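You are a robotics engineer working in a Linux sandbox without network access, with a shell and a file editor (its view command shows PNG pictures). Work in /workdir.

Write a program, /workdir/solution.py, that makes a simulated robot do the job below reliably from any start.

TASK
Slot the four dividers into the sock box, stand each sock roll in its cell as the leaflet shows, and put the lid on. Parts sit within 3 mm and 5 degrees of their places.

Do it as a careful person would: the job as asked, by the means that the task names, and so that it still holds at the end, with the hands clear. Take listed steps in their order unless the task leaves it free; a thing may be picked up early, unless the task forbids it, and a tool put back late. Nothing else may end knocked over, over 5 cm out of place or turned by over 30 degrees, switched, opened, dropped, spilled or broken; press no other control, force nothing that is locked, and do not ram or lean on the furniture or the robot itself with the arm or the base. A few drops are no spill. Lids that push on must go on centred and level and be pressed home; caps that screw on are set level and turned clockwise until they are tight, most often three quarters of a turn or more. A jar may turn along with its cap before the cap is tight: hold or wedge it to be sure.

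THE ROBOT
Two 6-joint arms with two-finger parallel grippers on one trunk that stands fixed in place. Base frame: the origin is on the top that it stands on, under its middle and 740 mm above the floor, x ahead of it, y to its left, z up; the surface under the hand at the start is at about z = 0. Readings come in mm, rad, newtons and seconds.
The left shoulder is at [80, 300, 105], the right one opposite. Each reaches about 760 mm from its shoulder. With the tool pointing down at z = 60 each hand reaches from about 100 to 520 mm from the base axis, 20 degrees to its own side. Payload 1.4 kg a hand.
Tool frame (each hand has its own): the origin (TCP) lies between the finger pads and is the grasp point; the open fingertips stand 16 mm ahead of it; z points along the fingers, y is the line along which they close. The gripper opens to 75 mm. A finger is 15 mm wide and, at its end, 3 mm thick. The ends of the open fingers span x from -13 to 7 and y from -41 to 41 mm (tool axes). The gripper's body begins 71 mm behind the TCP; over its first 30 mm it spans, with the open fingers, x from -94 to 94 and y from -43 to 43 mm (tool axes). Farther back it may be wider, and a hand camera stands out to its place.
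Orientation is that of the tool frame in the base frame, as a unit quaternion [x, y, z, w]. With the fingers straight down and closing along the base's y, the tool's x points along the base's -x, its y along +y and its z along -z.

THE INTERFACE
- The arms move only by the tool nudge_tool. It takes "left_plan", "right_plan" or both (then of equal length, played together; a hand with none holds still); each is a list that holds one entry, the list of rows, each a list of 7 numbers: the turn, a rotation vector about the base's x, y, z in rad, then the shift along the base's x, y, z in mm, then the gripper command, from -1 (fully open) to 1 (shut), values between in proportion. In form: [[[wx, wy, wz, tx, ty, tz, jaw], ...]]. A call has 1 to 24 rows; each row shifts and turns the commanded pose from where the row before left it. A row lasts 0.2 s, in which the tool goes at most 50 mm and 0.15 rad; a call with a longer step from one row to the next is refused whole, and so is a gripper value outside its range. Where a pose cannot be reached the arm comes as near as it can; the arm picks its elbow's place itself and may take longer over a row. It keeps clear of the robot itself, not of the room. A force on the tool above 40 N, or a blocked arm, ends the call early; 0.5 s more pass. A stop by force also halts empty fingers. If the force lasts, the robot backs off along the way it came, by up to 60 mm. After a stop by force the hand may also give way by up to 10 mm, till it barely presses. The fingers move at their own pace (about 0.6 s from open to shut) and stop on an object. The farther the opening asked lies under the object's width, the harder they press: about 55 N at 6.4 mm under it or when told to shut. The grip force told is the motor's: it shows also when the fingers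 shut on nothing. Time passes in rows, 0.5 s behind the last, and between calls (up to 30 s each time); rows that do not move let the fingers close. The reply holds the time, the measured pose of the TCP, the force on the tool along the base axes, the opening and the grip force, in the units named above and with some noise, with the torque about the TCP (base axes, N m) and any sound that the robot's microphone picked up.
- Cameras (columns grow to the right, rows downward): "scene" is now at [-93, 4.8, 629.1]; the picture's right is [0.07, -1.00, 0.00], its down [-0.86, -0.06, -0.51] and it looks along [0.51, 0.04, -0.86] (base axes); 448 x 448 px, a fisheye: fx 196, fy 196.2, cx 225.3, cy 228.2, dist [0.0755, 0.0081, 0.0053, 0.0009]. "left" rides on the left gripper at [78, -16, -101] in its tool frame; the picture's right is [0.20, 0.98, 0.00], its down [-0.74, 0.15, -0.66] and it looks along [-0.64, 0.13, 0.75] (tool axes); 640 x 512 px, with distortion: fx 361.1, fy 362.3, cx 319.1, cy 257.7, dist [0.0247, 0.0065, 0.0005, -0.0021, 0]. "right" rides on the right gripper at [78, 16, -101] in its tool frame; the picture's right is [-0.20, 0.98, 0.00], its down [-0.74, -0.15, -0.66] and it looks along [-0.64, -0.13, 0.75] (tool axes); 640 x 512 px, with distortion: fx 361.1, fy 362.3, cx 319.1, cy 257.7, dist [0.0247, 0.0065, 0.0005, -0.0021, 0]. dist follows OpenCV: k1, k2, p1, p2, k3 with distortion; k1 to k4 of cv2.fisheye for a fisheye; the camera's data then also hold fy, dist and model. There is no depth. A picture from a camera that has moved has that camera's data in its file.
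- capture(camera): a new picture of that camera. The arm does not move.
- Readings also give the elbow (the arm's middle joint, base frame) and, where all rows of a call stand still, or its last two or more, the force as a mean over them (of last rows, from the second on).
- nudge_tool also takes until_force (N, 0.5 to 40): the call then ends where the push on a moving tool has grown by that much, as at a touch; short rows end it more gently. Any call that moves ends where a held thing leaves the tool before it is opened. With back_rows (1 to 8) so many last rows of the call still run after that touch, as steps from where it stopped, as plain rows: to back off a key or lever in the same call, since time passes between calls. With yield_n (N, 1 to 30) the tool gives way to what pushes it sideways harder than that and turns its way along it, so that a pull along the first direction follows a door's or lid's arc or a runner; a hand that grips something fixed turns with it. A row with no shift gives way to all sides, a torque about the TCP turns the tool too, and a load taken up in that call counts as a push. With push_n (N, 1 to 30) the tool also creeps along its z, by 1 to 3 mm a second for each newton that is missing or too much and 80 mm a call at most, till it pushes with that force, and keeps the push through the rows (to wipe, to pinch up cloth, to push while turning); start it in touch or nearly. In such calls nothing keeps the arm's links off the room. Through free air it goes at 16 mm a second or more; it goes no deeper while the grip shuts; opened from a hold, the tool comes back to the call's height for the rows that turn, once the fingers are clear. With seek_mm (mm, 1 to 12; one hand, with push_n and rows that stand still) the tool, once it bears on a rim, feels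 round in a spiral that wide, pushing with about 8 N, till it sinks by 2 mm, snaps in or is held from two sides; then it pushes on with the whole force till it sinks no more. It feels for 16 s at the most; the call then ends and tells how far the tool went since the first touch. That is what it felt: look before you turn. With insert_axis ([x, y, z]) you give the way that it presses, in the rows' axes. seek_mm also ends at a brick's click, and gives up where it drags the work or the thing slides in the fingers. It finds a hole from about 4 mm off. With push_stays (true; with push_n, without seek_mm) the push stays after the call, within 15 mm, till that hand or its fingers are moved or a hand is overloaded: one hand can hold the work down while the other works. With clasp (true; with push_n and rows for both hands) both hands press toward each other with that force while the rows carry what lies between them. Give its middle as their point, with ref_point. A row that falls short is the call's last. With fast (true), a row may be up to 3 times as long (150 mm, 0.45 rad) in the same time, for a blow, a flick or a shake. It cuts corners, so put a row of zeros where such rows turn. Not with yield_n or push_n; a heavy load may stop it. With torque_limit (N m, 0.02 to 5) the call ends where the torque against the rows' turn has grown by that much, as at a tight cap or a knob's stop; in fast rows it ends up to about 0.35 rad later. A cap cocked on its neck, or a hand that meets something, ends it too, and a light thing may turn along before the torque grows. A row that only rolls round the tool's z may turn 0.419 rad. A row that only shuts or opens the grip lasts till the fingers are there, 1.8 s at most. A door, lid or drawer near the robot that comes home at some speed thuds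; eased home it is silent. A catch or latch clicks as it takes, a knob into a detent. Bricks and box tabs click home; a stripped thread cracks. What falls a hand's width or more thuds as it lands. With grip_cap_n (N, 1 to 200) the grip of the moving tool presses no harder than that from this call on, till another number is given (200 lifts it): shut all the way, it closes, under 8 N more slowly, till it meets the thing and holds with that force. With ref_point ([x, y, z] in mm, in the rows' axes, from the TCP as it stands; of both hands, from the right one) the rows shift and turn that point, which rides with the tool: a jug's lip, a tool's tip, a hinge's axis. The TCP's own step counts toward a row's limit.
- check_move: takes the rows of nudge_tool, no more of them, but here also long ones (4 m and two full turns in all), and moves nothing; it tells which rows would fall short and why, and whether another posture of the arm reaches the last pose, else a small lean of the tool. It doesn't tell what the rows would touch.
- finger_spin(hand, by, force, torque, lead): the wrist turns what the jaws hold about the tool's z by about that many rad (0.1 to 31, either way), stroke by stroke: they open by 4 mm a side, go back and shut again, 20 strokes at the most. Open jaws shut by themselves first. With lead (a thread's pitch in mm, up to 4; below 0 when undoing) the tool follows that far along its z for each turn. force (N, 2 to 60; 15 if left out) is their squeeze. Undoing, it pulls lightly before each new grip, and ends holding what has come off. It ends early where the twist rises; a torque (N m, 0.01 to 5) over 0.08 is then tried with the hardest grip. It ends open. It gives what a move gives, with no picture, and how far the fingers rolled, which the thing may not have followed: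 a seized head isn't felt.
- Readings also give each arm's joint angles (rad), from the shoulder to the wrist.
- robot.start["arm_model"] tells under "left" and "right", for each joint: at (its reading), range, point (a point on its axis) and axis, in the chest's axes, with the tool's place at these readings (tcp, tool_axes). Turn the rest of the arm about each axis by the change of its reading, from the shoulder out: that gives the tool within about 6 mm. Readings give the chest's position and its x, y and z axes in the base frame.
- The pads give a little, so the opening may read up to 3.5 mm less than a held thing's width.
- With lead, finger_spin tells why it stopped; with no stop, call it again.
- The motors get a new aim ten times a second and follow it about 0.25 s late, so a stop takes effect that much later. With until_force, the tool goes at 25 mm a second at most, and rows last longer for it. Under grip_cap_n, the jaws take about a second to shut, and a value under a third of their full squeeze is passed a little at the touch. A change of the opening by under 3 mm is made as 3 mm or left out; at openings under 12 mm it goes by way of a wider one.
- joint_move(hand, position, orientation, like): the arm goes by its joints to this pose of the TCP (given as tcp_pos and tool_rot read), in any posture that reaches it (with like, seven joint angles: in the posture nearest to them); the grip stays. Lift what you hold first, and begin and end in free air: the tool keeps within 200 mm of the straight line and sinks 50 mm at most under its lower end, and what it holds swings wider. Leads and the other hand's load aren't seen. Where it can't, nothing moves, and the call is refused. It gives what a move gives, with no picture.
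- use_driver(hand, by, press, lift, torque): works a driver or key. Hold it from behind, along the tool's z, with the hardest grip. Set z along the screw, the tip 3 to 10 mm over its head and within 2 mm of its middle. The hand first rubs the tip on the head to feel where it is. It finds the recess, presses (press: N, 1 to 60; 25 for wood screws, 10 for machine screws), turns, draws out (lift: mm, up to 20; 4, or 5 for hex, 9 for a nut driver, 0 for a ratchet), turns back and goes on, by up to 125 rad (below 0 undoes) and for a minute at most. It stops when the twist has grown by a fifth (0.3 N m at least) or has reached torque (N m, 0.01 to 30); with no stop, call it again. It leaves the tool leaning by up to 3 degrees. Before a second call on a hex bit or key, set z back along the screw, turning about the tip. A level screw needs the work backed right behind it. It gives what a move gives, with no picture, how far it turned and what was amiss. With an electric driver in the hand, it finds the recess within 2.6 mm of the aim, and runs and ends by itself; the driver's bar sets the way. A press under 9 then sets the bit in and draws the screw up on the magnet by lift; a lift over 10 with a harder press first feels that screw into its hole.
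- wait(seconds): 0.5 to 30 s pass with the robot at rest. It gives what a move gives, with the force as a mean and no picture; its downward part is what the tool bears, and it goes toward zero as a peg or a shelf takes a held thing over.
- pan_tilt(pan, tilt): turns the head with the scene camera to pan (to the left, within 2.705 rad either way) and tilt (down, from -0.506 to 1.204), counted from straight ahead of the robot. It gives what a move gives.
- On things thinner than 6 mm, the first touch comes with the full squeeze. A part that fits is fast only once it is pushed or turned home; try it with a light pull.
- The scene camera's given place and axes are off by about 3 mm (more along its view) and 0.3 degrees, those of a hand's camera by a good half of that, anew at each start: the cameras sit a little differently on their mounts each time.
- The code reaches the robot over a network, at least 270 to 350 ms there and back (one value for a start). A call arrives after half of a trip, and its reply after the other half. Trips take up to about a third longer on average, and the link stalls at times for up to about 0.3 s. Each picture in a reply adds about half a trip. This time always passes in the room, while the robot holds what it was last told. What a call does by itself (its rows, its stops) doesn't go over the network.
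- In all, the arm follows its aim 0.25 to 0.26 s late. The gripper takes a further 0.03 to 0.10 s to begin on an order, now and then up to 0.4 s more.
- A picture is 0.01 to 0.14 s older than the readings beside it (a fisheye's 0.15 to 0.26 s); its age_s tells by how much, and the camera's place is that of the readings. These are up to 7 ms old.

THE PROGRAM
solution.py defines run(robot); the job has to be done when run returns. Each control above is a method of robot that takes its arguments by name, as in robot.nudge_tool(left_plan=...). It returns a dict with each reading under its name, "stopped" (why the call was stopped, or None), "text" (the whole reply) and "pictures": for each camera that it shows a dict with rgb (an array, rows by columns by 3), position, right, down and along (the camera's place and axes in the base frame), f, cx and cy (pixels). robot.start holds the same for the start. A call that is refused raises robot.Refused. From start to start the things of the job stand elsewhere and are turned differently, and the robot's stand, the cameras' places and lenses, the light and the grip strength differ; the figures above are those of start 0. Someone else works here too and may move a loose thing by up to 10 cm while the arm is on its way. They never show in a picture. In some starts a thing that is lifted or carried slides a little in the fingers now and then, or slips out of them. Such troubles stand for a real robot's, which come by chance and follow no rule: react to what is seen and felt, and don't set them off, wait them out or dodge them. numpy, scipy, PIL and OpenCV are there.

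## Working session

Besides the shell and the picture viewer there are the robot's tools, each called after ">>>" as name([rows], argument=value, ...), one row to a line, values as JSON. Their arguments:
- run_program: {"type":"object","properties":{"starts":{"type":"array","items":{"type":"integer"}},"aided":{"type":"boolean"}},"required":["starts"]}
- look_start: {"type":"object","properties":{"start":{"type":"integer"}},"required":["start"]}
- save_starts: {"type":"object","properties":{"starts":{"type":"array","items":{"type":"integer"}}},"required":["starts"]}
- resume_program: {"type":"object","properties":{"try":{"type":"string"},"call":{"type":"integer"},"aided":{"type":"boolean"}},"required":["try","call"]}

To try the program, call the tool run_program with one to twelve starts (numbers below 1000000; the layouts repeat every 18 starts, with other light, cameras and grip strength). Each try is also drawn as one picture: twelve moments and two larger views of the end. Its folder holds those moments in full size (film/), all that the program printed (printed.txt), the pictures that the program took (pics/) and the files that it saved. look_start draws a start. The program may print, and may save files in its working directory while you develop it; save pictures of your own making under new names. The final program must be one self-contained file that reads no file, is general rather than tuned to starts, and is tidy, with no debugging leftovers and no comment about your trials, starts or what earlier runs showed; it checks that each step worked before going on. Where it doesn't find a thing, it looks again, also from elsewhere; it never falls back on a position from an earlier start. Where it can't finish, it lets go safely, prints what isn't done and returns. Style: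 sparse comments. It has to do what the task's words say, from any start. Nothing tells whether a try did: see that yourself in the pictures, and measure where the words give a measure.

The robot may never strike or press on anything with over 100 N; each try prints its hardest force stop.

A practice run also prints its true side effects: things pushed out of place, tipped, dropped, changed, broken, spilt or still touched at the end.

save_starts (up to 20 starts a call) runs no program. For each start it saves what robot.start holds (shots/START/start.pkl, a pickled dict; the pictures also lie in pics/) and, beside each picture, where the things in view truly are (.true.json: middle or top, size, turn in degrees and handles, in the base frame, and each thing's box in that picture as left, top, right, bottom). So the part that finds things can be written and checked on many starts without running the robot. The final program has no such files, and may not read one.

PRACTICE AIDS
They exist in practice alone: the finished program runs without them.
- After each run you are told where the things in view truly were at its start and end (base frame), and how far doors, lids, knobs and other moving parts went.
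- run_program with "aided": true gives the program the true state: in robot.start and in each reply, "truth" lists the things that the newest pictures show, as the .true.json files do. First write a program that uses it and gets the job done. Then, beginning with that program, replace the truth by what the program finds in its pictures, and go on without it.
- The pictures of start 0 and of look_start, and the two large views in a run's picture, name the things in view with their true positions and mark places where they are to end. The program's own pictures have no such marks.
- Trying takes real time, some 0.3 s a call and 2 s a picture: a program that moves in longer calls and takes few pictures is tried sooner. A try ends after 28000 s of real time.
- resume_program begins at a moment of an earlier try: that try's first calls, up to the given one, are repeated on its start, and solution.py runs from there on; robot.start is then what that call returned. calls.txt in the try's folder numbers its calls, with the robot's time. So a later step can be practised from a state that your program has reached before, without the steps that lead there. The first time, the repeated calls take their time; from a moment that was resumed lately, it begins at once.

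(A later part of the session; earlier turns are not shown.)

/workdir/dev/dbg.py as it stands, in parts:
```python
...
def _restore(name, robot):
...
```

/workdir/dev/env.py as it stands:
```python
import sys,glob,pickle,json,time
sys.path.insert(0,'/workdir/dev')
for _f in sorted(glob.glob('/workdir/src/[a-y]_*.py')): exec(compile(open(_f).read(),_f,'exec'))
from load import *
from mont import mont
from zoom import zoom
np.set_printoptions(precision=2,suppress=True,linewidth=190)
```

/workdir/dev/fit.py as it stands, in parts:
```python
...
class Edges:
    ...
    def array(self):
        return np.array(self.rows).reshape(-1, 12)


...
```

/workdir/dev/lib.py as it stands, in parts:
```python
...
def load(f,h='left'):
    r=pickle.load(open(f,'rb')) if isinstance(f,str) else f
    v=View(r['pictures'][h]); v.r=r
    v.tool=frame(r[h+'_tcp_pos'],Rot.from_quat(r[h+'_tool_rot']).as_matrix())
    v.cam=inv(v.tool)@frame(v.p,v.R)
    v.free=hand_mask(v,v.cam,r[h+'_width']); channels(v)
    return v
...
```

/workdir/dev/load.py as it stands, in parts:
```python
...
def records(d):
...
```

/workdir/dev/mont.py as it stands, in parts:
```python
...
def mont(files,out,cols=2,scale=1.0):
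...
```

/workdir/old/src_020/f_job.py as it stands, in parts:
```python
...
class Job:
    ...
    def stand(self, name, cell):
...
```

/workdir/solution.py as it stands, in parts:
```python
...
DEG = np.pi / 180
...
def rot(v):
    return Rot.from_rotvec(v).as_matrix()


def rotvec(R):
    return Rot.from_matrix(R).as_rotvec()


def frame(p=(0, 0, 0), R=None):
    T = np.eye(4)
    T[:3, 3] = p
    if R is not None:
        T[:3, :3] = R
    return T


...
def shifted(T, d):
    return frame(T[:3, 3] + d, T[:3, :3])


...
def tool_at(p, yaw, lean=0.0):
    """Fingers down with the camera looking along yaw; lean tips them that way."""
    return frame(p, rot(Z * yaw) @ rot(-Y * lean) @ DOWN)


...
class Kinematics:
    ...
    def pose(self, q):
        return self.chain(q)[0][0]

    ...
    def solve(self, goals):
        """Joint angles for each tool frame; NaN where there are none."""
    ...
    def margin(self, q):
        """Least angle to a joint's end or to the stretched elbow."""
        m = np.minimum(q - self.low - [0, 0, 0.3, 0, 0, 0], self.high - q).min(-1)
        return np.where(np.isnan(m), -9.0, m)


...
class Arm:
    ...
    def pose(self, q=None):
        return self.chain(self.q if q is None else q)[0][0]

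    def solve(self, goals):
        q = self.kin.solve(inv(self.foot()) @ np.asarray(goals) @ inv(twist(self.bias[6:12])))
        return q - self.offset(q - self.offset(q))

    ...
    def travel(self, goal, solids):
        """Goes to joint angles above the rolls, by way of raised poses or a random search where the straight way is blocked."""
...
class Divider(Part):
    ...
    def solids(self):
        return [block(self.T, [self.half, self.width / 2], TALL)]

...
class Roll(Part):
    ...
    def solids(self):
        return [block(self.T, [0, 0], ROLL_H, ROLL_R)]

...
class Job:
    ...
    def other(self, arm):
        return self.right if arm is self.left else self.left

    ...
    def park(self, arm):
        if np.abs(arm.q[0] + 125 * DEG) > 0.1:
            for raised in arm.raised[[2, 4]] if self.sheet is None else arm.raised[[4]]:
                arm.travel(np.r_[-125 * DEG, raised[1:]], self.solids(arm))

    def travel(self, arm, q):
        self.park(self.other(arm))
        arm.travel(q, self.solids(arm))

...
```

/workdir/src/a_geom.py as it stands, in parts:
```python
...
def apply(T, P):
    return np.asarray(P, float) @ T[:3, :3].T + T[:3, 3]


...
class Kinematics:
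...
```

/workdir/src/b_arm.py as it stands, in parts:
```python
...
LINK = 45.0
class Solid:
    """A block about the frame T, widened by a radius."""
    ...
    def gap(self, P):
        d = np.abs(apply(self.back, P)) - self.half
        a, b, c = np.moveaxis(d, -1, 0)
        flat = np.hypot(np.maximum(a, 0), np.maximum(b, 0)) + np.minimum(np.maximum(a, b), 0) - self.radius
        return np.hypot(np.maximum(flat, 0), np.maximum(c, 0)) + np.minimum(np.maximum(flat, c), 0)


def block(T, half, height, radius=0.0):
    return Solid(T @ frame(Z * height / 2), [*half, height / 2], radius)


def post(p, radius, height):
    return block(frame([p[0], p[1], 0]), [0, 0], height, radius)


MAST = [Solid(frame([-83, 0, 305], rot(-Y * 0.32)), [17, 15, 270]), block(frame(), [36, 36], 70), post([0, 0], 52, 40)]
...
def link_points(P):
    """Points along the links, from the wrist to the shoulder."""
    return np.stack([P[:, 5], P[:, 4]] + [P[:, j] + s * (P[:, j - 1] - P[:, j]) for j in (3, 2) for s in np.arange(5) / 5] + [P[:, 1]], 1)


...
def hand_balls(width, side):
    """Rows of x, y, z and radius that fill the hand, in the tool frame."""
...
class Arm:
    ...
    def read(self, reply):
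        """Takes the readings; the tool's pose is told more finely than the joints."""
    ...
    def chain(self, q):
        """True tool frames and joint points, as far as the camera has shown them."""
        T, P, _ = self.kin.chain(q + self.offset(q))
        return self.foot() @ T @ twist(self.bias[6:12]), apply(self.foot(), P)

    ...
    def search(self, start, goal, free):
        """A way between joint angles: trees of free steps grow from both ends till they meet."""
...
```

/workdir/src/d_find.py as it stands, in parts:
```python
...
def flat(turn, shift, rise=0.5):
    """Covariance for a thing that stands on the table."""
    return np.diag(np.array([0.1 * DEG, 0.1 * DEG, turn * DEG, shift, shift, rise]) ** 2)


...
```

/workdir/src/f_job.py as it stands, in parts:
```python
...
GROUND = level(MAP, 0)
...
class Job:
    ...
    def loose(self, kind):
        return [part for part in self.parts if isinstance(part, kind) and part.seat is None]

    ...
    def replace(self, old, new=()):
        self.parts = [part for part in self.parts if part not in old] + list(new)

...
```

View /workdir/runs/030_start52/film/11_747s.png

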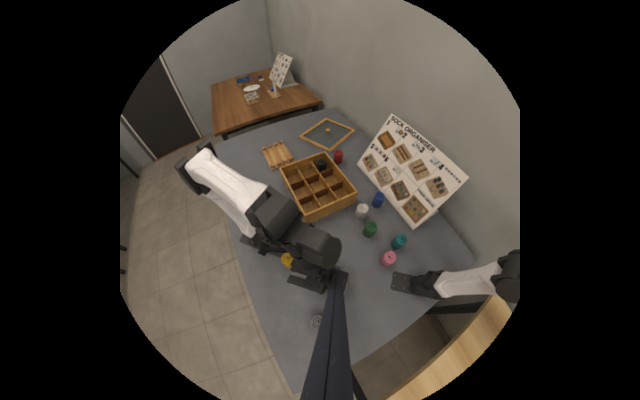

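View /workdir/runs/031_start16/pics/000_scene.png

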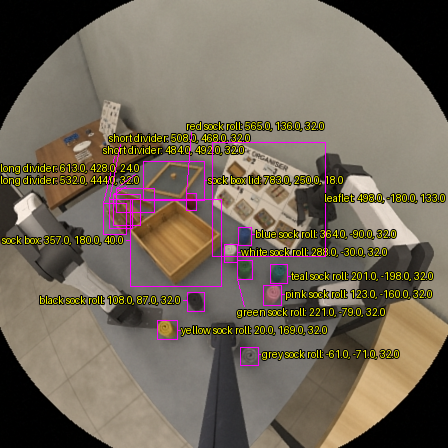

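```bash
cd /workdir && grep -l "would meet" runs/*/calls.txt 2>/dev/null | head; cat > dev/t62.py <<'E'
exec(open('/workdir/dev/off.py').read())
import re
for d in sorted(glob.glob('runs/0[23]*')):
    if not os.path.exists(d+'/rec.pkl'): continue
    cps=sorted(glob.glob(d+'/cp_*.pkl'))
    if not cps: continue
    try: job,S=_restore(cps[0],None)
    except Exception as e: continue
    for n,name,kw,r in records(d):
        if name=='nudge_tool' and 'out of reach' in r.get('text',''):
            arm=job.left if 'left_plan' in kw else job.right
            q=np.array(r[arm.name+'_joint angles'])[Kinematics.JOINTS]
            T,P,_=arm.kin.chain(q); balls=hand_balls(r[arm.name+'_width'],arm.side); hand=apply(T[0],balls[:,:3]); links=link_points(P)[0]
            own=np.linalg.norm(hand[:,None]-links[None,-5:],axis=2)-LINK-balls[:,3:]
            i,j=np.unravel_index(own.argmin(),own.shape)
            s='own %.0f (ball %s link %d)'%(own.min(),balls[i,:3].astype(int),j)
            for nm,so in zip(['post','plate','mast','foot','disc'],arm.stand+MAST):
                g=so.gap(hand)-balls[:,3]; gl=so.gap(links)-LINK
                if g.min()<50: s+=' | %s %.0f ball %s'%(nm,g.min(),balls[g.argmin(),:3].astype(int))
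                if nm not in('post','plate') and gl.min()<50: s+=' | %s link %.0f'%(nm,gl.min())
            print(d[5:],n,arm.name,np.round(r[arm.name+'_tcp_pos']),q,re.search(r'\(row \d+: ([^)]*)\)',r['text']).group(1)[9:] if re.search(r'\(row \d+: ([^)]*)\)',r['text']) else '',s)
E
python3 dev/t62.py | cut -c1-330
```

```text
022_start39 250 left [ 139. -240.   71.] [ 1.37  0.7   1.18  0.66  1.29 -0.4 ] ould meet the robot's body; short by 3.0 mm and 0.0 rad own 250 (ball [  78  -16 -101] link 0)
022_start39 267 left [ 137. -242.   71.] [ 1.35  0.78  1.03  0.81  1.15 -0.66] ould meet the robot's body; short by 4.0 mm and 0.0 rad own 250 (ball [  78  -16 -101] link 0)
022_start44 226 left [ 18.  12. 233.] [ 1.71 -0.26  1.7   1.08  1.58  0.1 ] ould meet the robot's body; short by 22.0 mm and 0.07 rad own 124 (ball [  78  -16 -101] link 2) | mast 12 ball [  6 -39  14]
025_start51 70 left [169. 329. 105.] [-0.56 -0.54  2.29  1.41  1.59  0.99] ould meet the robot's body; short by 5.0 mm and 0.035 rad own 6 (ball [  4  41 -12] link 4) | post 4 ball [  1  44 -26]
030_start34 1007 left [ 28. 176.  72.] [ 1.84 -0.66  2.46  1.11  1.72  0.55] ould meet the robot's body; short by 5.0 mm and 0.0 rad own 18 (ball [  78  -16 -101] link 4) | post 8 ball [  78  -16 -101] | plate 11 ball [ 6 32 14]
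030_start34 1022 left [ 27. 175.  74.] [ 1.85 -0.66  2.46  1.12  1.72  0.55] ould meet the robot's body; short by 6.0 mm and 0.0 rad own 19 (ball [  78  -16 -101] link 4) | post 9 ball [  78  -16 -101] | plate 12 ball [ 6 32 14]
030_start34 1037 left [ 28. 176.  73.] [ 1.85 -0.66  2.46  1.12  1.73  0.55] ould meet the robot's body; short by 5.0 mm and 0.0 rad own 18 (ball [  78  -16 -101] link 4) | post 8 ball [  78  -16 -101] | plate 11 ball [ 6 32 14]
030_start34 1052 left [ 27. 176.  73.] [ 1.85 -0.65  2.46  1.12  1.72  0.56] ould meet the robot's body; short by 3.0 mm and 0.0 rad own 19 (ball [  78  -16 -101] link 4) | post 9 ball [  78  -16 -101] | plate 11 ball [ 6 32 14]
030_start52 330 left [ 44.  46. 165.] [ 1.78 -0.48  2.13  0.85  1.83  0.12] ould meet the robot's body; short by 21.0 mm and 0.087 rad own 80 (ball [  78  -16 -101] link 4) | mast 22 ball [-42 -49 -48]
030_start52 339 left [-74. 104. 148.] [ 2.07 -0.37  2.06  1.02  1.48  0.19] ould meet the robot's body; short by 30.0 mm and 0.087 rad own 77 (ball [  78  -16 -101] link 3) | mast 15 ball [-90  40 -76] | mast link 30
030_start52 342 left [ -2.  83. 136.] [ 1.76 -0.43  2.14  0.99  1.5   0.18] ould meet the robot's body; short by 5.0 mm and 0.017 rad own 64 (ball [  78  -16 -101] link 3) | mast 18 ball [-90 -40 -76]
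030_start52 345 left [ -1.  82. 136.] [ 1.76 -0.43  2.14  0.98  1.5   0.18] ould meet the robot's body; short by 23.0 mm and 0.087 rad own 64 (ball [  78  -16 -101] link 3) | mast 18 ball [-90 -40 -76]
030_start52 348 left [ -1.  82. 136.] [ 1.76 -0.43  2.14  0.98  1.5   0.18] ould meet the robot's body; short by 23.0 mm and 0.087 rad own 64 (ball [  78  -16 -101] link 3) | mast 18 ball [-90 -40 -76]
030_start52 351 left [ -1.  82. 136.] [ 1.76 -0.43  2.14  0.98  1.5   0.18] ould meet the robot's body; short by 22.0 mm and 0.087 rad own 64 (ball [  78  -16 -101] link 3) | mast 18 ball [-90 -40 -76]
030_start52 353 left [ -1.  82. 136.] [ 1.76 -0.43  2.14  0.98  1.5   0.18] ould meet the robot's body; short by 24.0 mm and 0.087 rad own 64 (ball [  78  -16 -101] link 3) | mast 18 ball [-90 -40 -76]
```

```bash
cd /workdir && cat mk.sh dev/rec.py && cat > dev/p5.py <<'E'
def run(robot):
    import pickle, re
    job = Job(robot); rng = np.random.default_rng(1); out = []
    for a in job.arms: job.park(a)
    for arm, count in ((job.left, 900), (job.right, 200)):
        kin = arm.kin
        arm.opening = 62.0
        arm.travel(np.r_[1.0 * arm.side if arm is job.left else 1.4, arm.raised[4][1:]], job.solids(arm))
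        T0 = arm.told
        def gap(q):
            T, P, _ = kin.chain(q); balls = hand_balls(62, arm.side)
            hand = np.einsum('nij,kj->nki', T[:, :3, :3], balls[:, :3]) + T[:, None, :3, 3]; links = link_points(P)
            own = (np.linalg.norm(hand[:, :, None] - links[:, None, -5:], axis=3).min(2) - LINK - balls[:, 3]).min(1)
            g = [own] + [(s.gap(hand) - balls[:, 3]).min(1) for s in arm.stand + job.other(arm).stand] + [np.minimum((s.gap(hand) - balls[:, 3]).min(1), s.gap(links).min(1) - LINK) for s in MAST]
            return np.min(g, 0)
        done = 0
        while done < count:
            mode = rng.choice(4, p=[0.5, 0.15, 0.25, 0.1] if arm is job.left else [0.7, 0.3, 0, 0])
            c = [np.array([-40, 0, 0]), np.zeros(3), kin.base, job.other(arm).kin.base + [0, 50 * arm.side, 0]][mode]
            ang = rng.uniform(0, 2 * np.pi); d = np.array([np.cos(ang), np.sin(ang), 0])
            z = rng.uniform(30, 260) if mode == 0 else rng.uniform(25, 130) if mode == 2 else rng.uniform(25, 90)
            R = tool_at([0, 0, 0], rng.uniform(-np.pi, np.pi), rng.uniform(0, 50) * DEG)[:3, :3]
            if mode in (1, 3) and rng.random() < 0.5: z = 20; c = c + d * rng.uniform(0, 90); d = Z
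            Ts = np.array([frame(c + Z * z + d * r, R) for r in np.arange(260, 0, -3.0)])
            q = kin.solve(Ts); g = gap(np.nan_to_num(q)); ok = kin.margin(q) > 0.08
            k = np.argmax((g < 45) & ok)
            if k == 0 or k + 19 > len(q) or not ok[k:k + 19].all() or g[k] < 38 or g[k + 18] > 15: continue
            vias = None
            for up in (0, 60, 120):
                for mid in ([], [np.r_[q[k][0], arm.raised[2][1:5], q[k][5]]], [np.r_[q[k][0], arm.raised[0][1:5], q[k][5]]]):
                    top = kin.solve([shifted(Ts[k], Z * up)])[0]
                    if kin.margin(top) < 0.05: continue
                    way = [arm.q] + mid + ([top] if up else []) + [q[k]]
                    P = [kin.pose(w) for w in way]
                    line = [frame(a[:3, 3] + s * (b - a)[:3, 3], rot(s * rotvec(b[:3, :3] @ a[:3, :3].T)) @ a[:3, :3]) for a, b in zip(P, P[1:]) for s in np.linspace(0, 1, 12)]
                    qq = kin.solve(line)
                    if vias is None and kin.margin(qq).min() > 0.02 and gap(qq).min() > 34 and np.abs(np.diff(qq, axis=0)).max() < 0.8: vias = P[1:]
            if vias is None: continue
            rows, at = [], T0
            for T in vias + list(Ts[k + 1:k + 19]):
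                rows.append([*rotvec(T[:3, :3] @ at[:3, :3].T).tolist(), *(T - at)[:3, 3].tolist(), 1 - 62 / 37.5]); at = T
            try: text = robot.check_move(**{arm.name + '_plan': [rows]})['text']
            except robot.Refused as e: text = 'REFUSED ' + str(e)
            out.append((arm.name, mode, len(vias), q[k:k + 19], text)); done += 1
            if done < 4: print(len(vias), text[:900])
        job.park(arm)
    pickle.dump(out, open('probe.pkl', 'wb'))
E
cat src/[a-y]_*.py dev/p5.py > solution.py
```

```text
#!/bin/bash
cd /workdir; cat src/[a-y]_*.py dev/rec.py dev/dbg.py "$@" > solution.py; python3 -m py_compile solution.py
import pickle as _pickle, os as _os, time as _time


class Recorder:
    def __init__(self, robot):
        self._robot, self._n = robot, 0
        self.start = robot.start
        self._f = open('rec.pkl', 'wb')
        self._put('start', {}, robot.start)

    def _put(self, name, kw, r):
        r = dict(r)
        r['pictures'] = {c: {k: v for k, v in p.items() if k != 'rgb'} for c, p in (r.get('pictures') or {}).items()}
        _pickle.dump((self._n, name, kw, r), self._f)
        self._f.flush()

    def note(self, what, **kw):
        _pickle.dump((self._n, 'note', dict(what=what, **kw), {}), self._f)
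        self._f.flush()

    def __getattr__(self, name):
        f = getattr(self._robot, name)
        if not callable(f) or isinstance(f, type):
            return f

        def call(**kw):
            self._n += 1
            r = f(**kw)
            self._put(name, kw, r)
            return r
        return call


import resource as _res
try: _res.setrlimit(_res.RLIMIT_CPU, (900, 900))
except Exception: pass
```

>>> run_program(starts=[0], aided=true)

```text
start 0: the program ran to its end; ended at 657 s after 1114 calls; force stops 0; side effects: none; picture: runs/032_start0/film.png
truly, at the start (base frame, mm): long divider middle [343.0, 561.0, 24.0], turned -97.0 degrees; short divider middle [194.0, 590.0, 32.0], turned -90.0 degrees; long divider middle [308.0, 587.0, 32.0], turned -90.0 degrees; short divider middle [228.0, 590.0, 32.0], turned -90.0 degrees; black sock roll middle [381.0, -106.0, 32.0], turned 164.0 degrees; grey sock roll middle [108.0, -95.0, 32.0], turned -12.0 degrees; white sock roll middle [511.0, 271.0, 32.0], turned 48.0 degrees; blue sock roll middle [340.0, 82.0, 32.0], turned 107.0 degrees; green sock roll middle [481.0, 101.0, 32.0], turned -173.0 degrees; teal sock roll middle [128.0, 141.0, 32.0], turned 153.0 degrees; red sock roll middle [331.0, -13.0, 32.0], turned 38.0 degrees; yellow sock roll middle [529.0, -90.0, 32.0], turned 135.0 degrees; pink sock roll middle [442.0, -182.0, 32.0], turned -91.0 degrees; sock box lid middle [552.0, 682.0, 18.0], turned -12.0 degrees; sock box middle [325.0, 280.0, 40.0], turned -90.0 degrees; leaflet middle [670.0, 206.0, 133.0], turned -92.0 degrees
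truly, at the end (base frame, mm): long divider middle [343.0, 561.0, 24.0], turned -97.0 degrees; short divider middle [194.0, 590.0, 32.0], turned -90.0 degrees; long divider middle [308.0, 587.0, 32.0], turned -90.0 degrees; short divider middle [228.0, 590.0, 32.0], turned -90.0 degrees; black sock roll middle [381.0, -106.0, 32.0], turned 164.0 degrees; grey sock roll middle [108.0, -95.0, 32.0], turned -12.0 degrees; white sock roll middle [511.0, 271.0, 32.0], turned 48.0 degrees; blue sock roll middle [340.0, 82.0, 32.0], turned 107.0 degrees; green sock roll middle [481.0, 101.0, 32.0], turned -173.0 degrees; teal sock roll middle [128.0, 141.0, 32.0], turned 153.0 degrees; red sock roll middle [331.0, -13.0, 32.0], turned 38.0 degrees; yellow sock roll middle [529.0, -90.0, 32.0], turned 135.0 degrees; pink sock roll middle [442.0, -182.0, 32.0], turned -91.0 degrees; sock box lid middle [552.0, 682.0, 18.0], turned -12.0 degrees
2 left hand would fall short: row 10, 11, 12, 13, 14, 15, 16, 17, 18, 19, 20 (row 10: the arm would meet the robot's body; short by 4.0 mm and 0.0 rad; no clear posture reaches the last pose from here)
1 every row is in reach
1 left hand would fall short: row 18, 19 (row 18: the arm would meet the robot's body; short by 4.0 mm and 0.0 rad; no clear posture reaches the last pose from here; it does with the tool turned by [0.157, 0.175, 0.122] rad about the base axes)
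1 right hand would fall short: row 13, 14, 15, 16, 17, 18, 19 (row 13: the arm would meet the robot's body; short by 4.0 mm and 0.0 rad; no clear posture reaches the last pose from here; it does with the tool turned by [0.401, 0.244, -0.244] rad about the base axes)
1 right hand would fall short: row 17, 18, 19 (row 17: the arm would meet the robot's body; short by 5.0 mm and 0.0 rad; no clear posture reaches the last pose from here; it does with the tool turned by [0.244, 0.454, 0.07] rad about the base axes)
1 right hand would fall short: row 16, 17, 18, 19 (row 16: the arm would meet the robot's body; short by 4.0 mm and 0.0 rad; no clear posture reaches the last pose from here; it does with the tool turned by [0.105, 0.209, 0.122] rad about the base axes)
```

```bash
cd /workdir && cat > dev/t63.py <<'E'
exec(open('/workdir/dev/off.py').read())
import re
job,S=_restore('runs/030_start52/cp_015.pkl',None)
def boundary():
    B=[]
    for name,mode,nv,q,text in pickle.load(open('runs/032_start0/probe.pkl','rb')):
        m=re.search(r'\(row (\d+): ([^;]*);',text)
        if not m: B.append((name,mode,q[-1],'free')); continue
        k=int(m.group(1))-nv
        if k<1: continue
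        B.append((name,mode,(q[k]+q[k-1])/2,m.group(2)))
    return B
if __name__=='__main__':
  B=boundary(); print(len(B)); from collections import Counter; print(Counter(b[3] for b in B))
  rows={}
  for name,mode,q,why in B:
    arm=job.left if name=='left' else job.right
    T,P,_=arm.kin.chain(q); balls=hand_balls(62,arm.side); hand=apply(T[0],balls[:,:3]); links=link_points(P)[0]
    own=(np.linalg.norm(hand[:,None]-links[None,-5:],axis=2)-LINK-balls[:,3:]).min(1)
    G={'own':np.r_[own,np.full(len(links),999)]}
    for nm,so in zip(['post','plate','opost','oplate','mast','foot','disc'],arm.stand+job.other(arm).stand+MAST):
        G[nm]=np.r_[so.gap(hand)-balls[:,3],so.gap(links)-LINK+999*(nm in('post','plate'))]
    nm=min(G,key=lambda k:G[k].min()); i=G[nm].argmin()
    part='link%d'%(i-len(balls)) if i>=len(balls) else 'tip' if balls[i,2]>0 else 'finger' if balls[i,2]>-65 else 'cam' if balls[i,0]>40 else 'body'
    rows.setdefault((nm,part,why=='free'),[]).append(G[nm][i])
  for k in sorted(rows): print(k,len(rows[k]),np.percentile(rows[k],[0,10,50,90,100]).round())
E
python3 dev/t63.py
```

```text
1100
Counter({"the arm would meet the robot's body": 736, 'free': 364})
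('disc', 'finger', False) 2 [ 3.  3.  7. 11. 12.]
('disc', 'tip', False) 47 [-1.  1.  2.  6. 12.]
('disc', 'tip', True) 4 [ 2.  5. 14. 15. 15.]
('foot', 'cam', False) 2 [ 6.  7. 10. 12. 13.]
('foot', 'cam', True) 8 [-10.  -6.   7.  14.  14.]
('foot', 'finger', False) 32 [-5. -1.  5. 18. 23.]
('foot', 'finger', True) 14 [-5. -2.  5. 11. 13.]
('foot', 'tip', False) 56 [-7. -2.  3. 14. 22.]
('foot', 'tip', True) 46 [-4. -2.  4. 12. 15.]
('mast', 'body', False) 147 [-7.  2. 13. 21. 26.]
('mast', 'body', True) 13 [-8. -7. -5. 11. 14.]
('mast', 'cam', False) 53 [-4.  1.  7. 14. 16.]
('mast', 'cam', True) 41 [-5. -3.  4. 12. 15.]
('mast', 'finger', False) 127 [-1.  0.  7. 15. 27.]
('mast', 'finger', True) 16 [-7.  3. 10. 14. 15.]
('mast', 'link1', False) 16 [-7. -2. 10. 16. 16.]
('mast', 'link1', True) 15 [-17. -16.  -8.   4.  13.]
('mast', 'link2', False) 2 [-8. -7. -7. -7. -7.]
('mast', 'link2', True) 25 [-7. -4.  3. 10. 13.]
('mast', 'link3', False) 1 [6. 6. 6. 6. 6.]
('mast', 'link3', True) 3 [ 5.  6.  7.  9. 10.]
('mast', 'tip', False) 69 [ 2.  3.  9. 16. 22.]
('mast', 'tip', True) 8 [ 6.  6.  9. 12. 13.]
('oplate', 'cam', False) 1 [-7. -7. -7. -7. -7.]
('oplate', 'cam', True) 1 [4. 4. 4. 4. 4.]
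('oplate', 'finger', False) 1 [1. 1. 1. 1. 1.]
('oplate', 'tip', False) 4 [ 1.  1.  3. 10. 13.]
('oplate', 'tip', True) 4 [ 1.  3.  9. 13. 13.]
('opost', 'body', True) 3 [-2. -1.  2.  9. 11.]
('opost', 'finger', True) 6 [-8. -6.  2.  8. 11.]
('opost', 'tip', True) 4 [-1.  0.  4. 12. 15.]
('own', 'body', False) 4 [-4. -2.  4.  6.  7.]
('own', 'body', True) 2 [-8. -6. -1.  5.  7.]
('own', 'cam', False) 34 [-3.  1.  3.  6.  7.]
('own', 'cam', True) 53 [-3.  1.  7. 12. 14.]
('own', 'finger', False) 62 [-4. -1.  1.  4. 14.]
('own', 'finger', True) 6 [-1.  1.  7. 11. 12.]
('own', 'tip', False) 2 [1. 1. 1. 1. 1.]
('plate', 'cam', False) 1 [0. 0. 0. 0. 0.]
('plate', 'cam', True) 8 [ 0.  2.  6. 12. 14.]
('plate', 'finger', True) 2 [5. 5. 5. 6. 6.]
('plate', 'tip', False) 3 [-3. -2.  4.  7.  7.]
('plate', 'tip', True) 5 [-3. -2.  2. 11. 11.]
('post', 'body', True) 1 [-7. -7. -7. -7. -7.]
('post', 'cam', False) 26 [-7. -4. -1.  7. 25.]
('post', 'cam', True) 52 [-7. -4.  2. 10. 14.]
('post', 'finger', False) 44 [-8. -3. -0.  1. 21.]
('post', 'finger', True) 24 [-5. -5.  1.  8. 12.]
```

```bash
cd /workdir && cat > dev/t64.py <<'E'
exec(open('/workdir/dev/t63.py').read().replace("__name__=='__main__'","0"))
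from scipy.optimize import least_squares
B=boundary(); arms=[job.left if b[0]=='left' else job.right for b in B]
TP=[a.kin.chain(b[2]) for a,b in zip(arms,B)]
T=np.array([t[0][0] for t in TP]); L=np.array([link_points(t[1])[0] for t in TP]); free=np.array([b[3]=='free' for b in B]); side=np.array([a.side for a in arms])
balls=np.array([hand_balls(62,s) for s in side]); b0=balls[0]
hand=np.einsum('nij,nkj->nki',T[:,:3,:3],balls[...,:3])+T[:,None,:3,3]
group=np.where(b0[:,2]>0,0,np.where(b0[:,2]>-30,1,np.where(b0[:,2]>-65,2,np.where(b0[:,0]>40,5,np.where(b0[:,0]<-85,4,3)))))
names='mx my tilt hx hy mr fx fhx fhy fh dr dh pr ph own g0 g1 g2 g3 g4 g5 lk'.split()
p0=np.array([-83,0,.32,17,15,8,0,40,40,74,55,42,60,130,45,0,0,0,0,0,0,45.]); sd=np.array([10,5,.05,10,10,10,10,10,10,15,10,10,10,20,10,1,5,5,5,5,5,10.])
def G(p):
    d=dict(zip(names,p)); r=b0[:,3]+p[15:21][group]
    mast=Solid(frame([d['mx'],d['my'],305],rot(-Y*d['tilt'])),[d['hx'],d['hy'],285],d['mr'])
    out={'mast':np.c_[mast.gap(hand)-r,mast.gap(L)-d['lk']],'foot':block(frame(X*d['fx']),[d['fhx'],d['fhy']],d['fh']).gap(hand)-r,'disc':post([0,0],d['dr'],d['dh']).gap(hand)-r,
      'post':np.minimum(*[post([60,s*300],d['pr'],d['ph']).gap(hand) for s in(1,-1)])-r,'plate':np.minimum(job.left.stand[1].gap(hand),job.right.stand[1].gap(hand))-r,
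      'own':np.linalg.norm(hand[:,:,None]-L[:,None,-5:],axis=3).min(2)-d['own']-r}
    return out
def res(p):
    g=np.min([v.min(1) for v in G(p).values()],0)
    return np.r_[np.where(free,np.minimum(g,0),g)/3,(p-p0)/sd]
s=least_squares(res,p0,loss='soft_l1',x_scale=sd); print(dict(zip(names,s.x.round(2))))
g=G(s.x); K=list(g); M=np.array([g[k].min(1) for k in K]); w=M.argmin(0); m=M.min(0)
for i,k in enumerate(K):
    a=m[(w==i)&~free]; f=m[(w==i)&free]
    if len(a): print(k,len(a),np.percentile(a,[0,10,50,90,100]).round(),'free',len(f),np.percentile(f,[0,10]).round() if len(f) else '')
for n in np.argsort(-m*~free)[:30]:
    k=K[w[n]]; i=g[k][n].argmin()
    sol={'mast':np.array([-83+ (305-T[n][2,3]-60)*.33,0,T[n][2,3]+60])}
    print(k,side[n],'%.0f'%m[n],'ball',balls[n][i][:3] if i<len(b0) else 'link','at',hand[n][i].round() if i<len(b0) else '','tcp',T[n][:3,3].round(),B[n][2].round(1))
E
python3 dev/t64.py
```

```text
{'mx': np.float64(-69.01), 'my': np.float64(0.84), 'tilt': np.float64(0.33), 'hx': np.float64(-4.25), 'hy': np.float64(-0.54), 'mr': np.float64(19.46), 'fx': np.float64(-2.93), 'fhx': np.float64(36.38), 'fhy': np.float64(30.73), 'fh': np.float64(74.68), 'dr': np.float64(53.09), 'dh': np.float64(48.58), 'pr': np.float64(62.63), 'ph': np.float64(107.63), 'own': np.float64(47.31), 'g0': np.float64(0.05), 'g1': np.float64(-0.25), 'g2': np.float64(-1.94), 'g3': np.float64(5.0), 'g4': np.float64(11.99), 'g5': np.float64(-1.41), 'lk': np.float64(49.66)}
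mast 458 [-11.  -4.   0.   5.  15.] free 127 [-7. -3.]
foot 32 [-5. -2.  0.  6.  9.] free 49 [-5. -1.]
disc 64 [-3. -2. -0.  2.  5.] free 17 [-1.  0.]
post 12 [-6. -5.  1. 21. 24.] free 19 [-8. -1.]
plate 9 [-5. -3.  2.  8. 12.] free 23 [-3.  1.]
own 161 [-11.  -3.   0.   4.  15.] free 129 [-15.  -1.]
post 1 24 ball [  78.  -16. -101.] at [121. 388.  49.] tcp [212. 478.  42.] [-1.  -0.7  2.8  0.2  1.3 -0.2]
post 1 22 ball [  78.  -16. -101.] at [ 67. 405.  71.] tcp [189. 435.  45.] [-1.2 -0.6  2.6  0.7  1.  -0.9]
own 1 15 ball [  0.  30. -86.] at [128. 379.  96.] tcp [115. 443.  34.] [-0.6 -0.5  2.6  1.   2.3  1.6]
mast 1 15 ball [-90. -40. -76.] at [ 25. -40. 119.] tcp [113.  -6.  38.] [ 1.5  0.3  1.9  1.   1.5 -0.9]
mast -1 14 ball [-90.  40. -76.] at [ 33.  30. 123.] tcp [110. -19.  39.] [ 1.5  0.2  2.   0.9  1.5 -0.7]
mast 1 13 ball link at  tcp [-123.   49.   36.] [ 2.2  0.3  1.8  1.   1.6 -0.1]
plate 1 12 ball [ -2.5 -32.5  14.5] at [  61. -185.   57.] tcp [  95. -183.   66.] [ 1.4  0.4  1.7  0.3  1.3 -0.3]
mast 1 10 ball [  6.5 -32.5  14.5] at [ 28. -14.  92.] tcp [ 61. -17. 108.] [1.6 0.2 1.6 1.1 1.6 0. ]
mast 1 10 ball [  5.5 -33.5   2. ] at [ 25. -13. 107.] tcp [ 56. -26. 112.] [ 1.5 -0.2  2.2  0.5  1.3 -0.3]
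foot 1 9 ball [-30. -38. -28.] at [42. 28. 88.] tcp [85. 45. 57.] [ 1.5  0.   2.1  0.9  1.5 -0.3]
mast 1 9 ball [ -4. -45. -62.] at [ 35.   3. 112.] tcp [ 91. -23.  66.] [ 1.6 -0.3  2.4  0.2  1.8  0.2]
own 1 8 ball [  0.  30. -86.] at [117. 379. 112.] tcp [139. 406.  28.] [-1.  -0.6  2.6  1.   1.7  0.9]
mast 1 8 ball link at  tcp [-86. 111. 163.] [ 1.9 -0.3  1.9  1.3  0.9 -1.3]
mast 1 8 ball [ -2.5 -32.5  14.5] at [28.  2. 99.] tcp [ 63.  -2. 108.] [ 1.4 -0.3  2.2  0.6  1.2 -0.5]
mast -1 8 ball link at  tcp [120. -83.  66.] [ 1.7 -0.2  2.3  1.1  2.4  1.7]
mast -1 8 ball [-78.   0. -86.] at [ 32. -26. 122.] tcp [ 92. -73.  34.] [ 1.6 -0.   2.2  0.9  1.5 -0.9]
mast 1 8 ball [-78.   0. -86.] at [-59.  44. 223.] tcp [-55.  36. 107.] [ 2.3 -0.2  2.2  0.7  2.3  1. ]
mast 1 8 ball [  78.  -16. -101.] at [-38.  47. 203.] tcp [ 45.  39. 105.] [1.5 0.  1.9 1.2 1.6 1.2]
mast 1 7 ball link at  tcp [-28. 111. 147.] [ 1.9 -0.2  1.9  1.4  1.7  1.1]
mast 1 7 ball link at  tcp [-127.  108.  128.] [ 2.1 -0.3  2.2  0.9  0.9 -0.9]
plate 1 7 ball [  6.5 -32.5  14.5] at [ 75. 185.  50.] tcp [ 97. 160.  65.] [ 0.9 -0.6  2.5  1.2  1.  -1.5]
mast 1 7 ball [ -2. -43. -45.] at [-29.  29. 248.] tcp [ 22.  38. 214.] [ 2.  -0.2  1.7  1.3  2.3  1.1]
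mast 1 7 ball link at  tcp [ 23.  88. 147.] [ 1.9 -0.2  1.9  1.4  1.5 -1.4]
post 1 7 ball [  78.  -16. -101.] at [-26. 274.  72.] tcp [-114.  181.   57.] [ 2.6 -0.9  2.8  0.5  1.7  0.1]
mast -1 7 ball [-30.  38. -28.] at [ -8.  25. 180.] tcp [  4.  62. 139.] [ 1.5  0.2  1.6  1.2  0.8 -1.3]
mast 1 7 ball [-90.  40. -76.] at [-47.  33. 319.] tcp [-34.  78. 204.] [ 1.7 -0.3  1.8  1.3  1.  -1.1]
mast 1 7 ball [-90. -40. -76.] at [-22. -30. 252.] tcp [ 16. -63. 138.] [ 1.5  0.3  1.5  1.3  1.  -1.4]
mast 1 7 ball [-78.   0. -86.] at [-81.  41. 277.] tcp [-76.  28. 162.] [ 2.3 -0.2  2.   0.9  2.3  1. ]
mast -1 7 ball [ 6.5 32.5 14.5] at [31. -5. 84.] tcp [ 61. -19.  99.] [1.5 0.  1.9 1.1 1.7 0.5]
mast 1 7 ball [-90. -40. -76.] at [-37.   5. 334.] tcp [ 14.   5. 221.] [ 1.6 -0.2  1.6  1.2  1.2 -0.6]
```

```bash
cd /workdir && cat > dev/t65.py <<'E'
s=open('/workdir/dev/t64.py').read()
s=s.replace("g5 lk'","g5 lk cx cz chx chy chz cr'").replace("0,0,0,0,0,0,45.]); sd=np.array([","0,0,0,0,0,0,45.,0,105,20,20,20,10]); sd=np.array([").replace("5,5,5,5,5,10.])","5,5,5,5,5,10.,10,10,10,10,10,10])")
s=s.replace("out={'mast'","out={'chest':Solid(frame([d['cx'],0,d['cz']]),[d['chx'],d['chy'],d['chz']],d['cr']).gap(hand)-r,'mast'").replace("p0=np.array([-83,0,.32,17,15,8","p0=np.array([-70,0,.32,5,5,12").replace("L[:,None,-5:]","L[:,None,-6:]").replace("dict(zip(names,s.x.round(2)))","dict(zip(names,s.x.round(2).tolist()))").replace("[:30]","[:16]")
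exec(s)
E
python3 dev/t65.py
```

```text
{'mx': -68.33, 'my': 0.82, 'tilt': 0.32, 'hx': -4.22, 'hy': -0.9, 'mr': 19.78, 'fx': -3.54, 'fhx': 35.38, 'fhy': 34.71, 'fh': 73.69, 'dr': 53.03, 'dh': 48.08, 'pr': 62.67, 'ph': 107.65, 'own': 47.4, 'g0': 0.04, 'g1': -0.5, 'g2': -2.01, 'g3': 4.83, 'g4': 11.97, 'g5': -1.44, 'lk': 49.77, 'cx': -4.33, 'cz': 95.83, 'chx': 16.57, 'chy': 14.19, 'chz': 10.83, 'cr': 10.97}
chest 45 [-4. -3.  0.  4.  5.] free 25 [-3. -2.]
mast 430 [-10.  -4.   0.   4.  13.] free 112 [-7. -3.]
foot 20 [-3. -3.  1.  4.  8.] free 36 [-4. -2.]
disc 59 [-3. -2.  0.  2.  4.] free 20 [-0.  1.]
post 12 [-6. -5.  1. 21. 24.] free 19 [-8. -1.]
plate 9 [-5. -3.  2.  8. 12.] free 22 [-3.  1.]
own 161 [-11.  -3.   0.   4.  16.] free 130 [-15.  -1.]
post 1 24 ball [  78.  -16. -101.] at [121. 388.  49.] tcp [212. 478.  42.] [-1.  -0.7  2.8  0.2  1.3 -0.2]
post 1 22 ball [  78.  -16. -101.] at [ 67. 405.  71.] tcp [189. 435.  45.] [-1.2 -0.6  2.6  0.7  1.  -0.9]
own 1 16 ball [  0.  30. -86.] at [128. 379.  96.] tcp [115. 443.  34.] [-0.6 -0.5  2.6  1.   2.3  1.6]
mast 1 13 ball link at  tcp [-123.   49.   36.] [ 2.2  0.3  1.8  1.   1.6 -0.1]
plate 1 12 ball [ -2.5 -32.5  14.5] at [  61. -185.   57.] tcp [  95. -183.   66.] [ 1.4  0.4  1.7  0.3  1.3 -0.3]
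own 1 9 ball [  0.  30. -86.] at [117. 379. 112.] tcp [139. 406.  28.] [-1.  -0.6  2.6  1.   1.7  0.9]
mast -1 8 ball link at  tcp [120. -83.  66.] [ 1.7 -0.2  2.3  1.1  2.4  1.7]
foot 1 8 ball [  78.  -16. -101.] at [56. -4. 90.] tcp [175.   0.  41.] [1.3 0.1 2.  0.8 2.1 1.2]
mast 1 8 ball link at  tcp [-86. 111. 163.] [ 1.9 -0.3  1.9  1.3  0.9 -1.3]
mast 1 8 ball [-78.   0. -86.] at [-59.  44. 223.] tcp [-55.  36. 107.] [ 2.3 -0.2  2.2  0.7  2.3  1. ]
plate 1 7 ball [  6.5 -32.5  14.5] at [ 75. 185.  50.] tcp [ 97. 160.  65.] [ 0.9 -0.6  2.5  1.2  1.  -1.5]
mast 1 7 ball link at  tcp [-127.  108.  128.] [ 2.1 -0.3  2.2  0.9  0.9 -0.9]
mast 1 7 ball [-78.   0. -86.] at [-81.  41. 277.] tcp [-76.  28. 162.] [ 2.3 -0.2  2.   0.9  2.3  1. ]
mast -1 7 ball [-90.  40. -76.] at [-18.  26. 256.] tcp [  4.  62. 139.] [ 1.5  0.2  1.6  1.2  0.8 -1.3]
post 1 7 ball [  78.  -16. -101.] at [-26. 274.  72.] tcp [-114.  181.   57.] [ 2.6 -0.9  2.8  0.5  1.7  0.1]
mast 1 7 ball link at  tcp [-28. 111. 147.] [ 1.9 -0.2  1.9  1.4  1.7  1.1]
```

```bash
cd /workdir && cat > dev/t66.py <<'E'
exec(open('/workdir/dev/off.py').read())
ims=[]
for f in ['runs/030_start34/cp_241.pkl','runs/030_start34/cp_345.pkl']+sorted(glob.glob('runs/030_start34/dbg/trouble_[3-6]*'))[1:]:
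    job,S=_restore(f,None)
    k=np.linalg.norm(GROUND-[-61,-71,0],axis=2).argmin()
    h=job.hints
    print(f,'top',job.top.flat[k],'unseen',job.unseen.flat[k],'hint',h.flat[k],'rank',(h[job.top]>h.flat[k]).mean(),[(r.name,r.T[:2,3].round().tolist(),round(float(r.score),2)) for r in job.loose(Roll) if r.name in(None,'grey')])
    im=cv2.applyColorMap(np.uint8(np.clip((h+0.3)*255,0,255)),cv2.COLORMAP_JET)*job.top[...,None]; im[job.unseen]=im[job.unseen]//2+127
    cv2.circle(im,(k%h.shape[1],k//h.shape[1]),6,(255,255,255),1); ims.append(im[::-1,::-1].copy())
mont(ims,'/tmp/m.jpg',3)
E
python3 dev/t66.py; sed -n 224,296p runs/030_start34/log.txt | grep find_rolls | cut -c1-170 | head -50
```

```text
runs/030_start34/cp_241.pkl top True unseen True hint -0.09442183326564957 rank 0.2447067990108066 [(None, [368.0, -92.0], 0.59), (None, [295.0, -31.0], 0.47), (None, [570.0, 135.0], 0.52)]
runs/030_start34/cp_345.pkl top True unseen False hint -0.09442183326564957 rank 0.2447067990108066 []
runs/030_start34/dbg/trouble_464.pkl_ top True unseen False hint -0.0886200363525026 rank 0.21645154158801422 []
runs/030_start34/dbg/trouble_544.pkl_ top True unseen False hint -0.18135261486850907 rank 0.5284240134198621 []
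runs/030_start34/dbg/trouble_578.pkl_ top True unseen False hint -0.18135261486850907 rank 0.529680984506899 []
runs/030_start34/dbg/trouble_665.pkl_ top True unseen False hint -0.3011845978685491 rank 0.9645085074195577 []
243 left  find_rolls:1394                box ok hits  91 share 0.99 strain  0.5 moved [0.1 0.3 0.2] tcp [258.3   3.9 170.5] w 74.8 rolls 5
245 left  find_rolls:1394                box ok hits 106 share 1.00 strain  0.9 moved [-0.7  0.  -0.1] tcp [ 94.6 130.7 170. ] w 74.8 rolls 7
247 left  find_rolls:1394                box ok hits  46 share 1.00 strain  0.8 moved [-0.8 -0.8 -0.2] tcp [201.6 -37.  168.7] w 74.8 rolls 7
249 left  find_rolls:1394                box -- hits   0 share 0.00 strain  0.0 moved [0.4 0.1 0.1] tcp [ 110.5 -100.3  165.6] w 74.8 rolls 7
251 left  find_rolls:1394                box -- hits   0 share 0.00 strain  0.0 moved [0.2 0.1 0. ] tcp [ 184.  -138.   160.5] w 74.8 rolls 7
253 left  find_rolls:1394                box ok hits  94 share 0.98 strain  1.2 moved [ 0.2  0.9 -0.4] tcp [ 20.6 204.  146.5] w 74.8 rolls 8
255 left  find_rolls:1394                box ok hits  69 share 1.00 strain  0.7 moved [ 0.3 -0.7  0.9] tcp [506.  146.5 161.3] w 74.8 rolls 8
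257 left  find_rolls:1394                box ok hits 110 share 0.96 strain  0.4 moved [ 0.5  0.6 -0.2] tcp [273.8  39.  168.3] w 74.8 rolls 8
259 left  find_rolls:1394                box -- hits   0 share 0.00 strain  0.0 moved [-0.2  0.  -0.1] tcp [ -1.4  65.7 131.2] w 74.8 rolls 8
261 left  find_rolls:1394                box ok hits  73 share 1.00 strain  1.5 moved [-0.3 -1.3  0.5] tcp [485.9 113.9 160.6] w 74.8 rolls 8
263 left  find_rolls:1394                box ok hits  87 share 0.97 strain  0.2 moved [ 0.6  0.4 -0.2] tcp [135.8 127.2 169.7] w 74.8 rolls 8
265 left  find_rolls:1394                box ok hits 110 share 1.00 strain  2.9 moved [-1.1 -0.6 -1.5] tcp [463.8 142.  162.5] w 74.8 rolls 8
267 left  find_rolls:1394                box ok hits 225 share 0.93 strain  0.7 moved [0.9 0.  0.2] tcp [202.4 254.3 149.4] w 74.8 rolls 8
SEARCH find_rolls:1394 left [ 0.3 -0.5  2.1  1.4  1.6  0. ] [2.4 0.1 1.8 0.5 2.1 0.6] vias 3 cpu 2.0
270 left  find_rolls:1394                box -- hits   0 share 0.00 strain  0.0 moved [ 0.2 -0.1  0.5] tcp [-190.5  -33.1  121.4] w 74.8 rolls 9
SEARCH find_rolls:1394 left [2.4 0.1 1.9 0.5 2.1 0.6] [ 1.9 -0.5  2.1  0.9  1.6  0.1] vias 3 cpu 0.2
272 left  find_rolls:1394                box -- hits   0 share 0.00 strain  0.0 moved [0. 0. 0.] tcp [-27.   68.9 164.8] w 74.8 rolls 9
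SEARCH find_rolls:1394 left [ 1.9 -0.5  2.1  0.9  1.6  0.1] [-0.1 -0.2  1.8  1.4  1.6  0.1] vias 2 cpu 0.2
274 left  find_rolls:1394                box ok hits 114 share 0.99 strain  0.5 moved [ 0.  -0.3  0.2] tcp [276.2 321.9 168.7] w 74.8 rolls 8
276 left  find_rolls:1394                box -- hits   0 share 0.00 strain  0.0 moved [-0.2  0.5 -0.4] tcp [529.4 476.5 153.8] w 74.8 rolls 8
279 left  find_rolls:1394                box -- hits   0 share 0.00 strain  0.0 moved [ 0. -0. -0.] tcp [ -1.3 174.4 151.6] w 74.8 rolls 8
281 left  find_rolls:1394                box ok hits  99 share 0.97 strain  0.8 moved [-0.6 -0.8  0.1] tcp [314.1  17.6 165.2] w 74.8 rolls 8
283 left  find_rolls:1394                box ok hits 225 share 0.93 strain  1.3 moved [ 0.  -0.1 -0.1] tcp [217.4 277.4 170. ] w 74.8 rolls 8
285 left  find_rolls:1394                box -- hits  24 share 1.00 strain  1.5 moved [ 0.1  1.1 -0.1] tcp [549.7 170.1 151. ] w 74.8 rolls 8
287 left  find_rolls:1394                box ok hits 184 share 0.97 strain  0.6 moved [0.3 0.4 0. ] tcp [183.8 131.7 169.2] w 74.8 rolls 8
289 left  find_rolls:1394                box ok hits 124 share 0.96 strain  1.5 moved [-0.4 -0.9 -0.1] tcp [174.4 223.7 152.9] w 74.8 rolls 8
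291 left  find_rolls:1394                box -- hits   0 share 0.00 strain  0.0 moved [ 0.5 -0.   0.1] tcp [ 37.9 142.9 169.2] w 74.8 rolls 8
293 left  find_rolls:1394                box -- hits  21 share 0.88 strain  0.3 moved [0.1 0.1 0. ] tcp [378.3 -32.9 158.5] w 74.8 rolls 8
295 left  find_rolls:1394                box ok hits 128 share 0.96 strain  0.5 moved [0.3 0.5 0.1] tcp [234.   78.9 169.6] w 74.8 rolls 8
297 left  find_rolls:1394                box -- hits   0 share 0.00 strain  0.0 moved [ 0.5 -0.7 -0.1] tcp [531.7 523.7 148.5] w 74.8 rolls 8
299 left  find_rolls:1394                box ok hits  40 share 1.00 strain  0.9 moved [-0.3  0.2  0.6] tcp [466.9  51.4 151.8] w 74.8 rolls 8
301 left  find_rolls:1394                box ok hits 114 share 0.99 strain  0.9 moved [ 0.1 -1.  -0.2] tcp [432.8 270.5 164.7] w 74.8 rolls 8
303 left  find_rolls:1394                box -- hits   0 share 0.00 strain  0.0 moved [ 1.  -0.  -0.3] tcp [ 118.8 -170.4  153.2] w 74.8 rolls 8
305 left  find_rolls:1394                box ok hits 113 share 0.93 strain  0.9 moved [-0.3 -0.6 -0.4] tcp [343.2  45.2 164.3] w 74.8 rolls 9
307 left  find_rolls:1394                box ok hits 106 share 1.00 strain  0.7 moved [0.2 0.2 0.9] tcp [465.1 244.6 166.7] w 74.8 rolls 9
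309 left  find_rolls:1394                box -- hits   0 share 0.00 strain  0.0 moved [ 0.2  0.4 -0.5] tcp [354.8 -70.3 159.1] w 74.8 rolls 9
311 left  find_rolls:1394                box ok hits 126 share 0.91 strain  0.7 moved [-0.4 -0.7 -0.3] tcp [381.5  82.8 163.8] w 74.8 rolls 8
313 left  find_rolls:1394                box ok hits 125 share 0.98 strain  0.2 moved [0.3 0.1 0.4] tcp [427.9 118.7 164.8] w 74.8 rolls 8
315 left  find_rolls:1394                box -- hits   0 share 0.00 strain  0.0 moved [ 0.3  0.4 -0.2] tcp [319.  -97.1 151.7] w 74.8 rolls 8
317 left  find_rolls:1394                box ok hits  95 share 0.98 strain  0.6 moved [-0.1 -0.6  0.2] tcp [399.  306.1 169.1] w 74.8 rolls 8
347 left  find_rolls:1394                box ok hits 104 share 0.99 strain  1.3 moved [-0.3 -1.4  0.1] tcp [477.1 173.8 159.7] w 75.0 rolls 7
349 left  find_rolls:1394                box -- hits   0 share 0.00 strain  0.0 moved [-0.2  0.5 -0.1] tcp [544.2 318.9 152.6] w 75.0 rolls 7
351 left  find_rolls:1394                box ok hits  87 share 1.00 strain  1.1 moved [ 0.   1.4 -0.1] tcp [492.7 229.7 158.3] w 75.0 rolls 7
353 left  find_rolls:1394                box -- hits   0 share 0.00 strain  0.0 moved [-0.7  0.   0. ] tcp [ 29.8  83.2 158.7] w 75.0 rolls 7
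355 left  find_rolls:1394                box ok hits  87 share 0.97 strain  0.3 moved [ 0.1 -0.4  0.1] tcp [303.8 352.1 169.6] w 75.0 rolls 7
357 left  find_rolls:1394                box -- hits   0 share 0.00 strain  0.0 moved [ 0.4  0.  -0.1] tcp [ 66.   11.4 169.8] w 75.0 rolls 7
359 left  find_rolls:1394                box -- hits   0 share 0.00 strain  0.0 moved [-0.  0. -0.] tcp [156.  375.1 133.2] w 75.0 rolls 7
361 left  find_rolls:1394                box -- hits   0 share 0.00 strain  0.0 moved [-0.  0. -0.] tcp [132.9 401.  151.2] w 75.0 rolls 7
363 left  find_rolls:1394                box ok hits 198 share 0.98 strain  0.7 moved [ 0.2  0.1 -0.1] tcp [150.7 198.2 153.5] w 75.0 rolls 7
365 left  find_rolls:1394                box -- hits   0 share 0.00 strain  0.0 moved [ 0.2 -0.9  0.1] tcp [570.3 453.6 148.2] w 75.0 rolls 7
```

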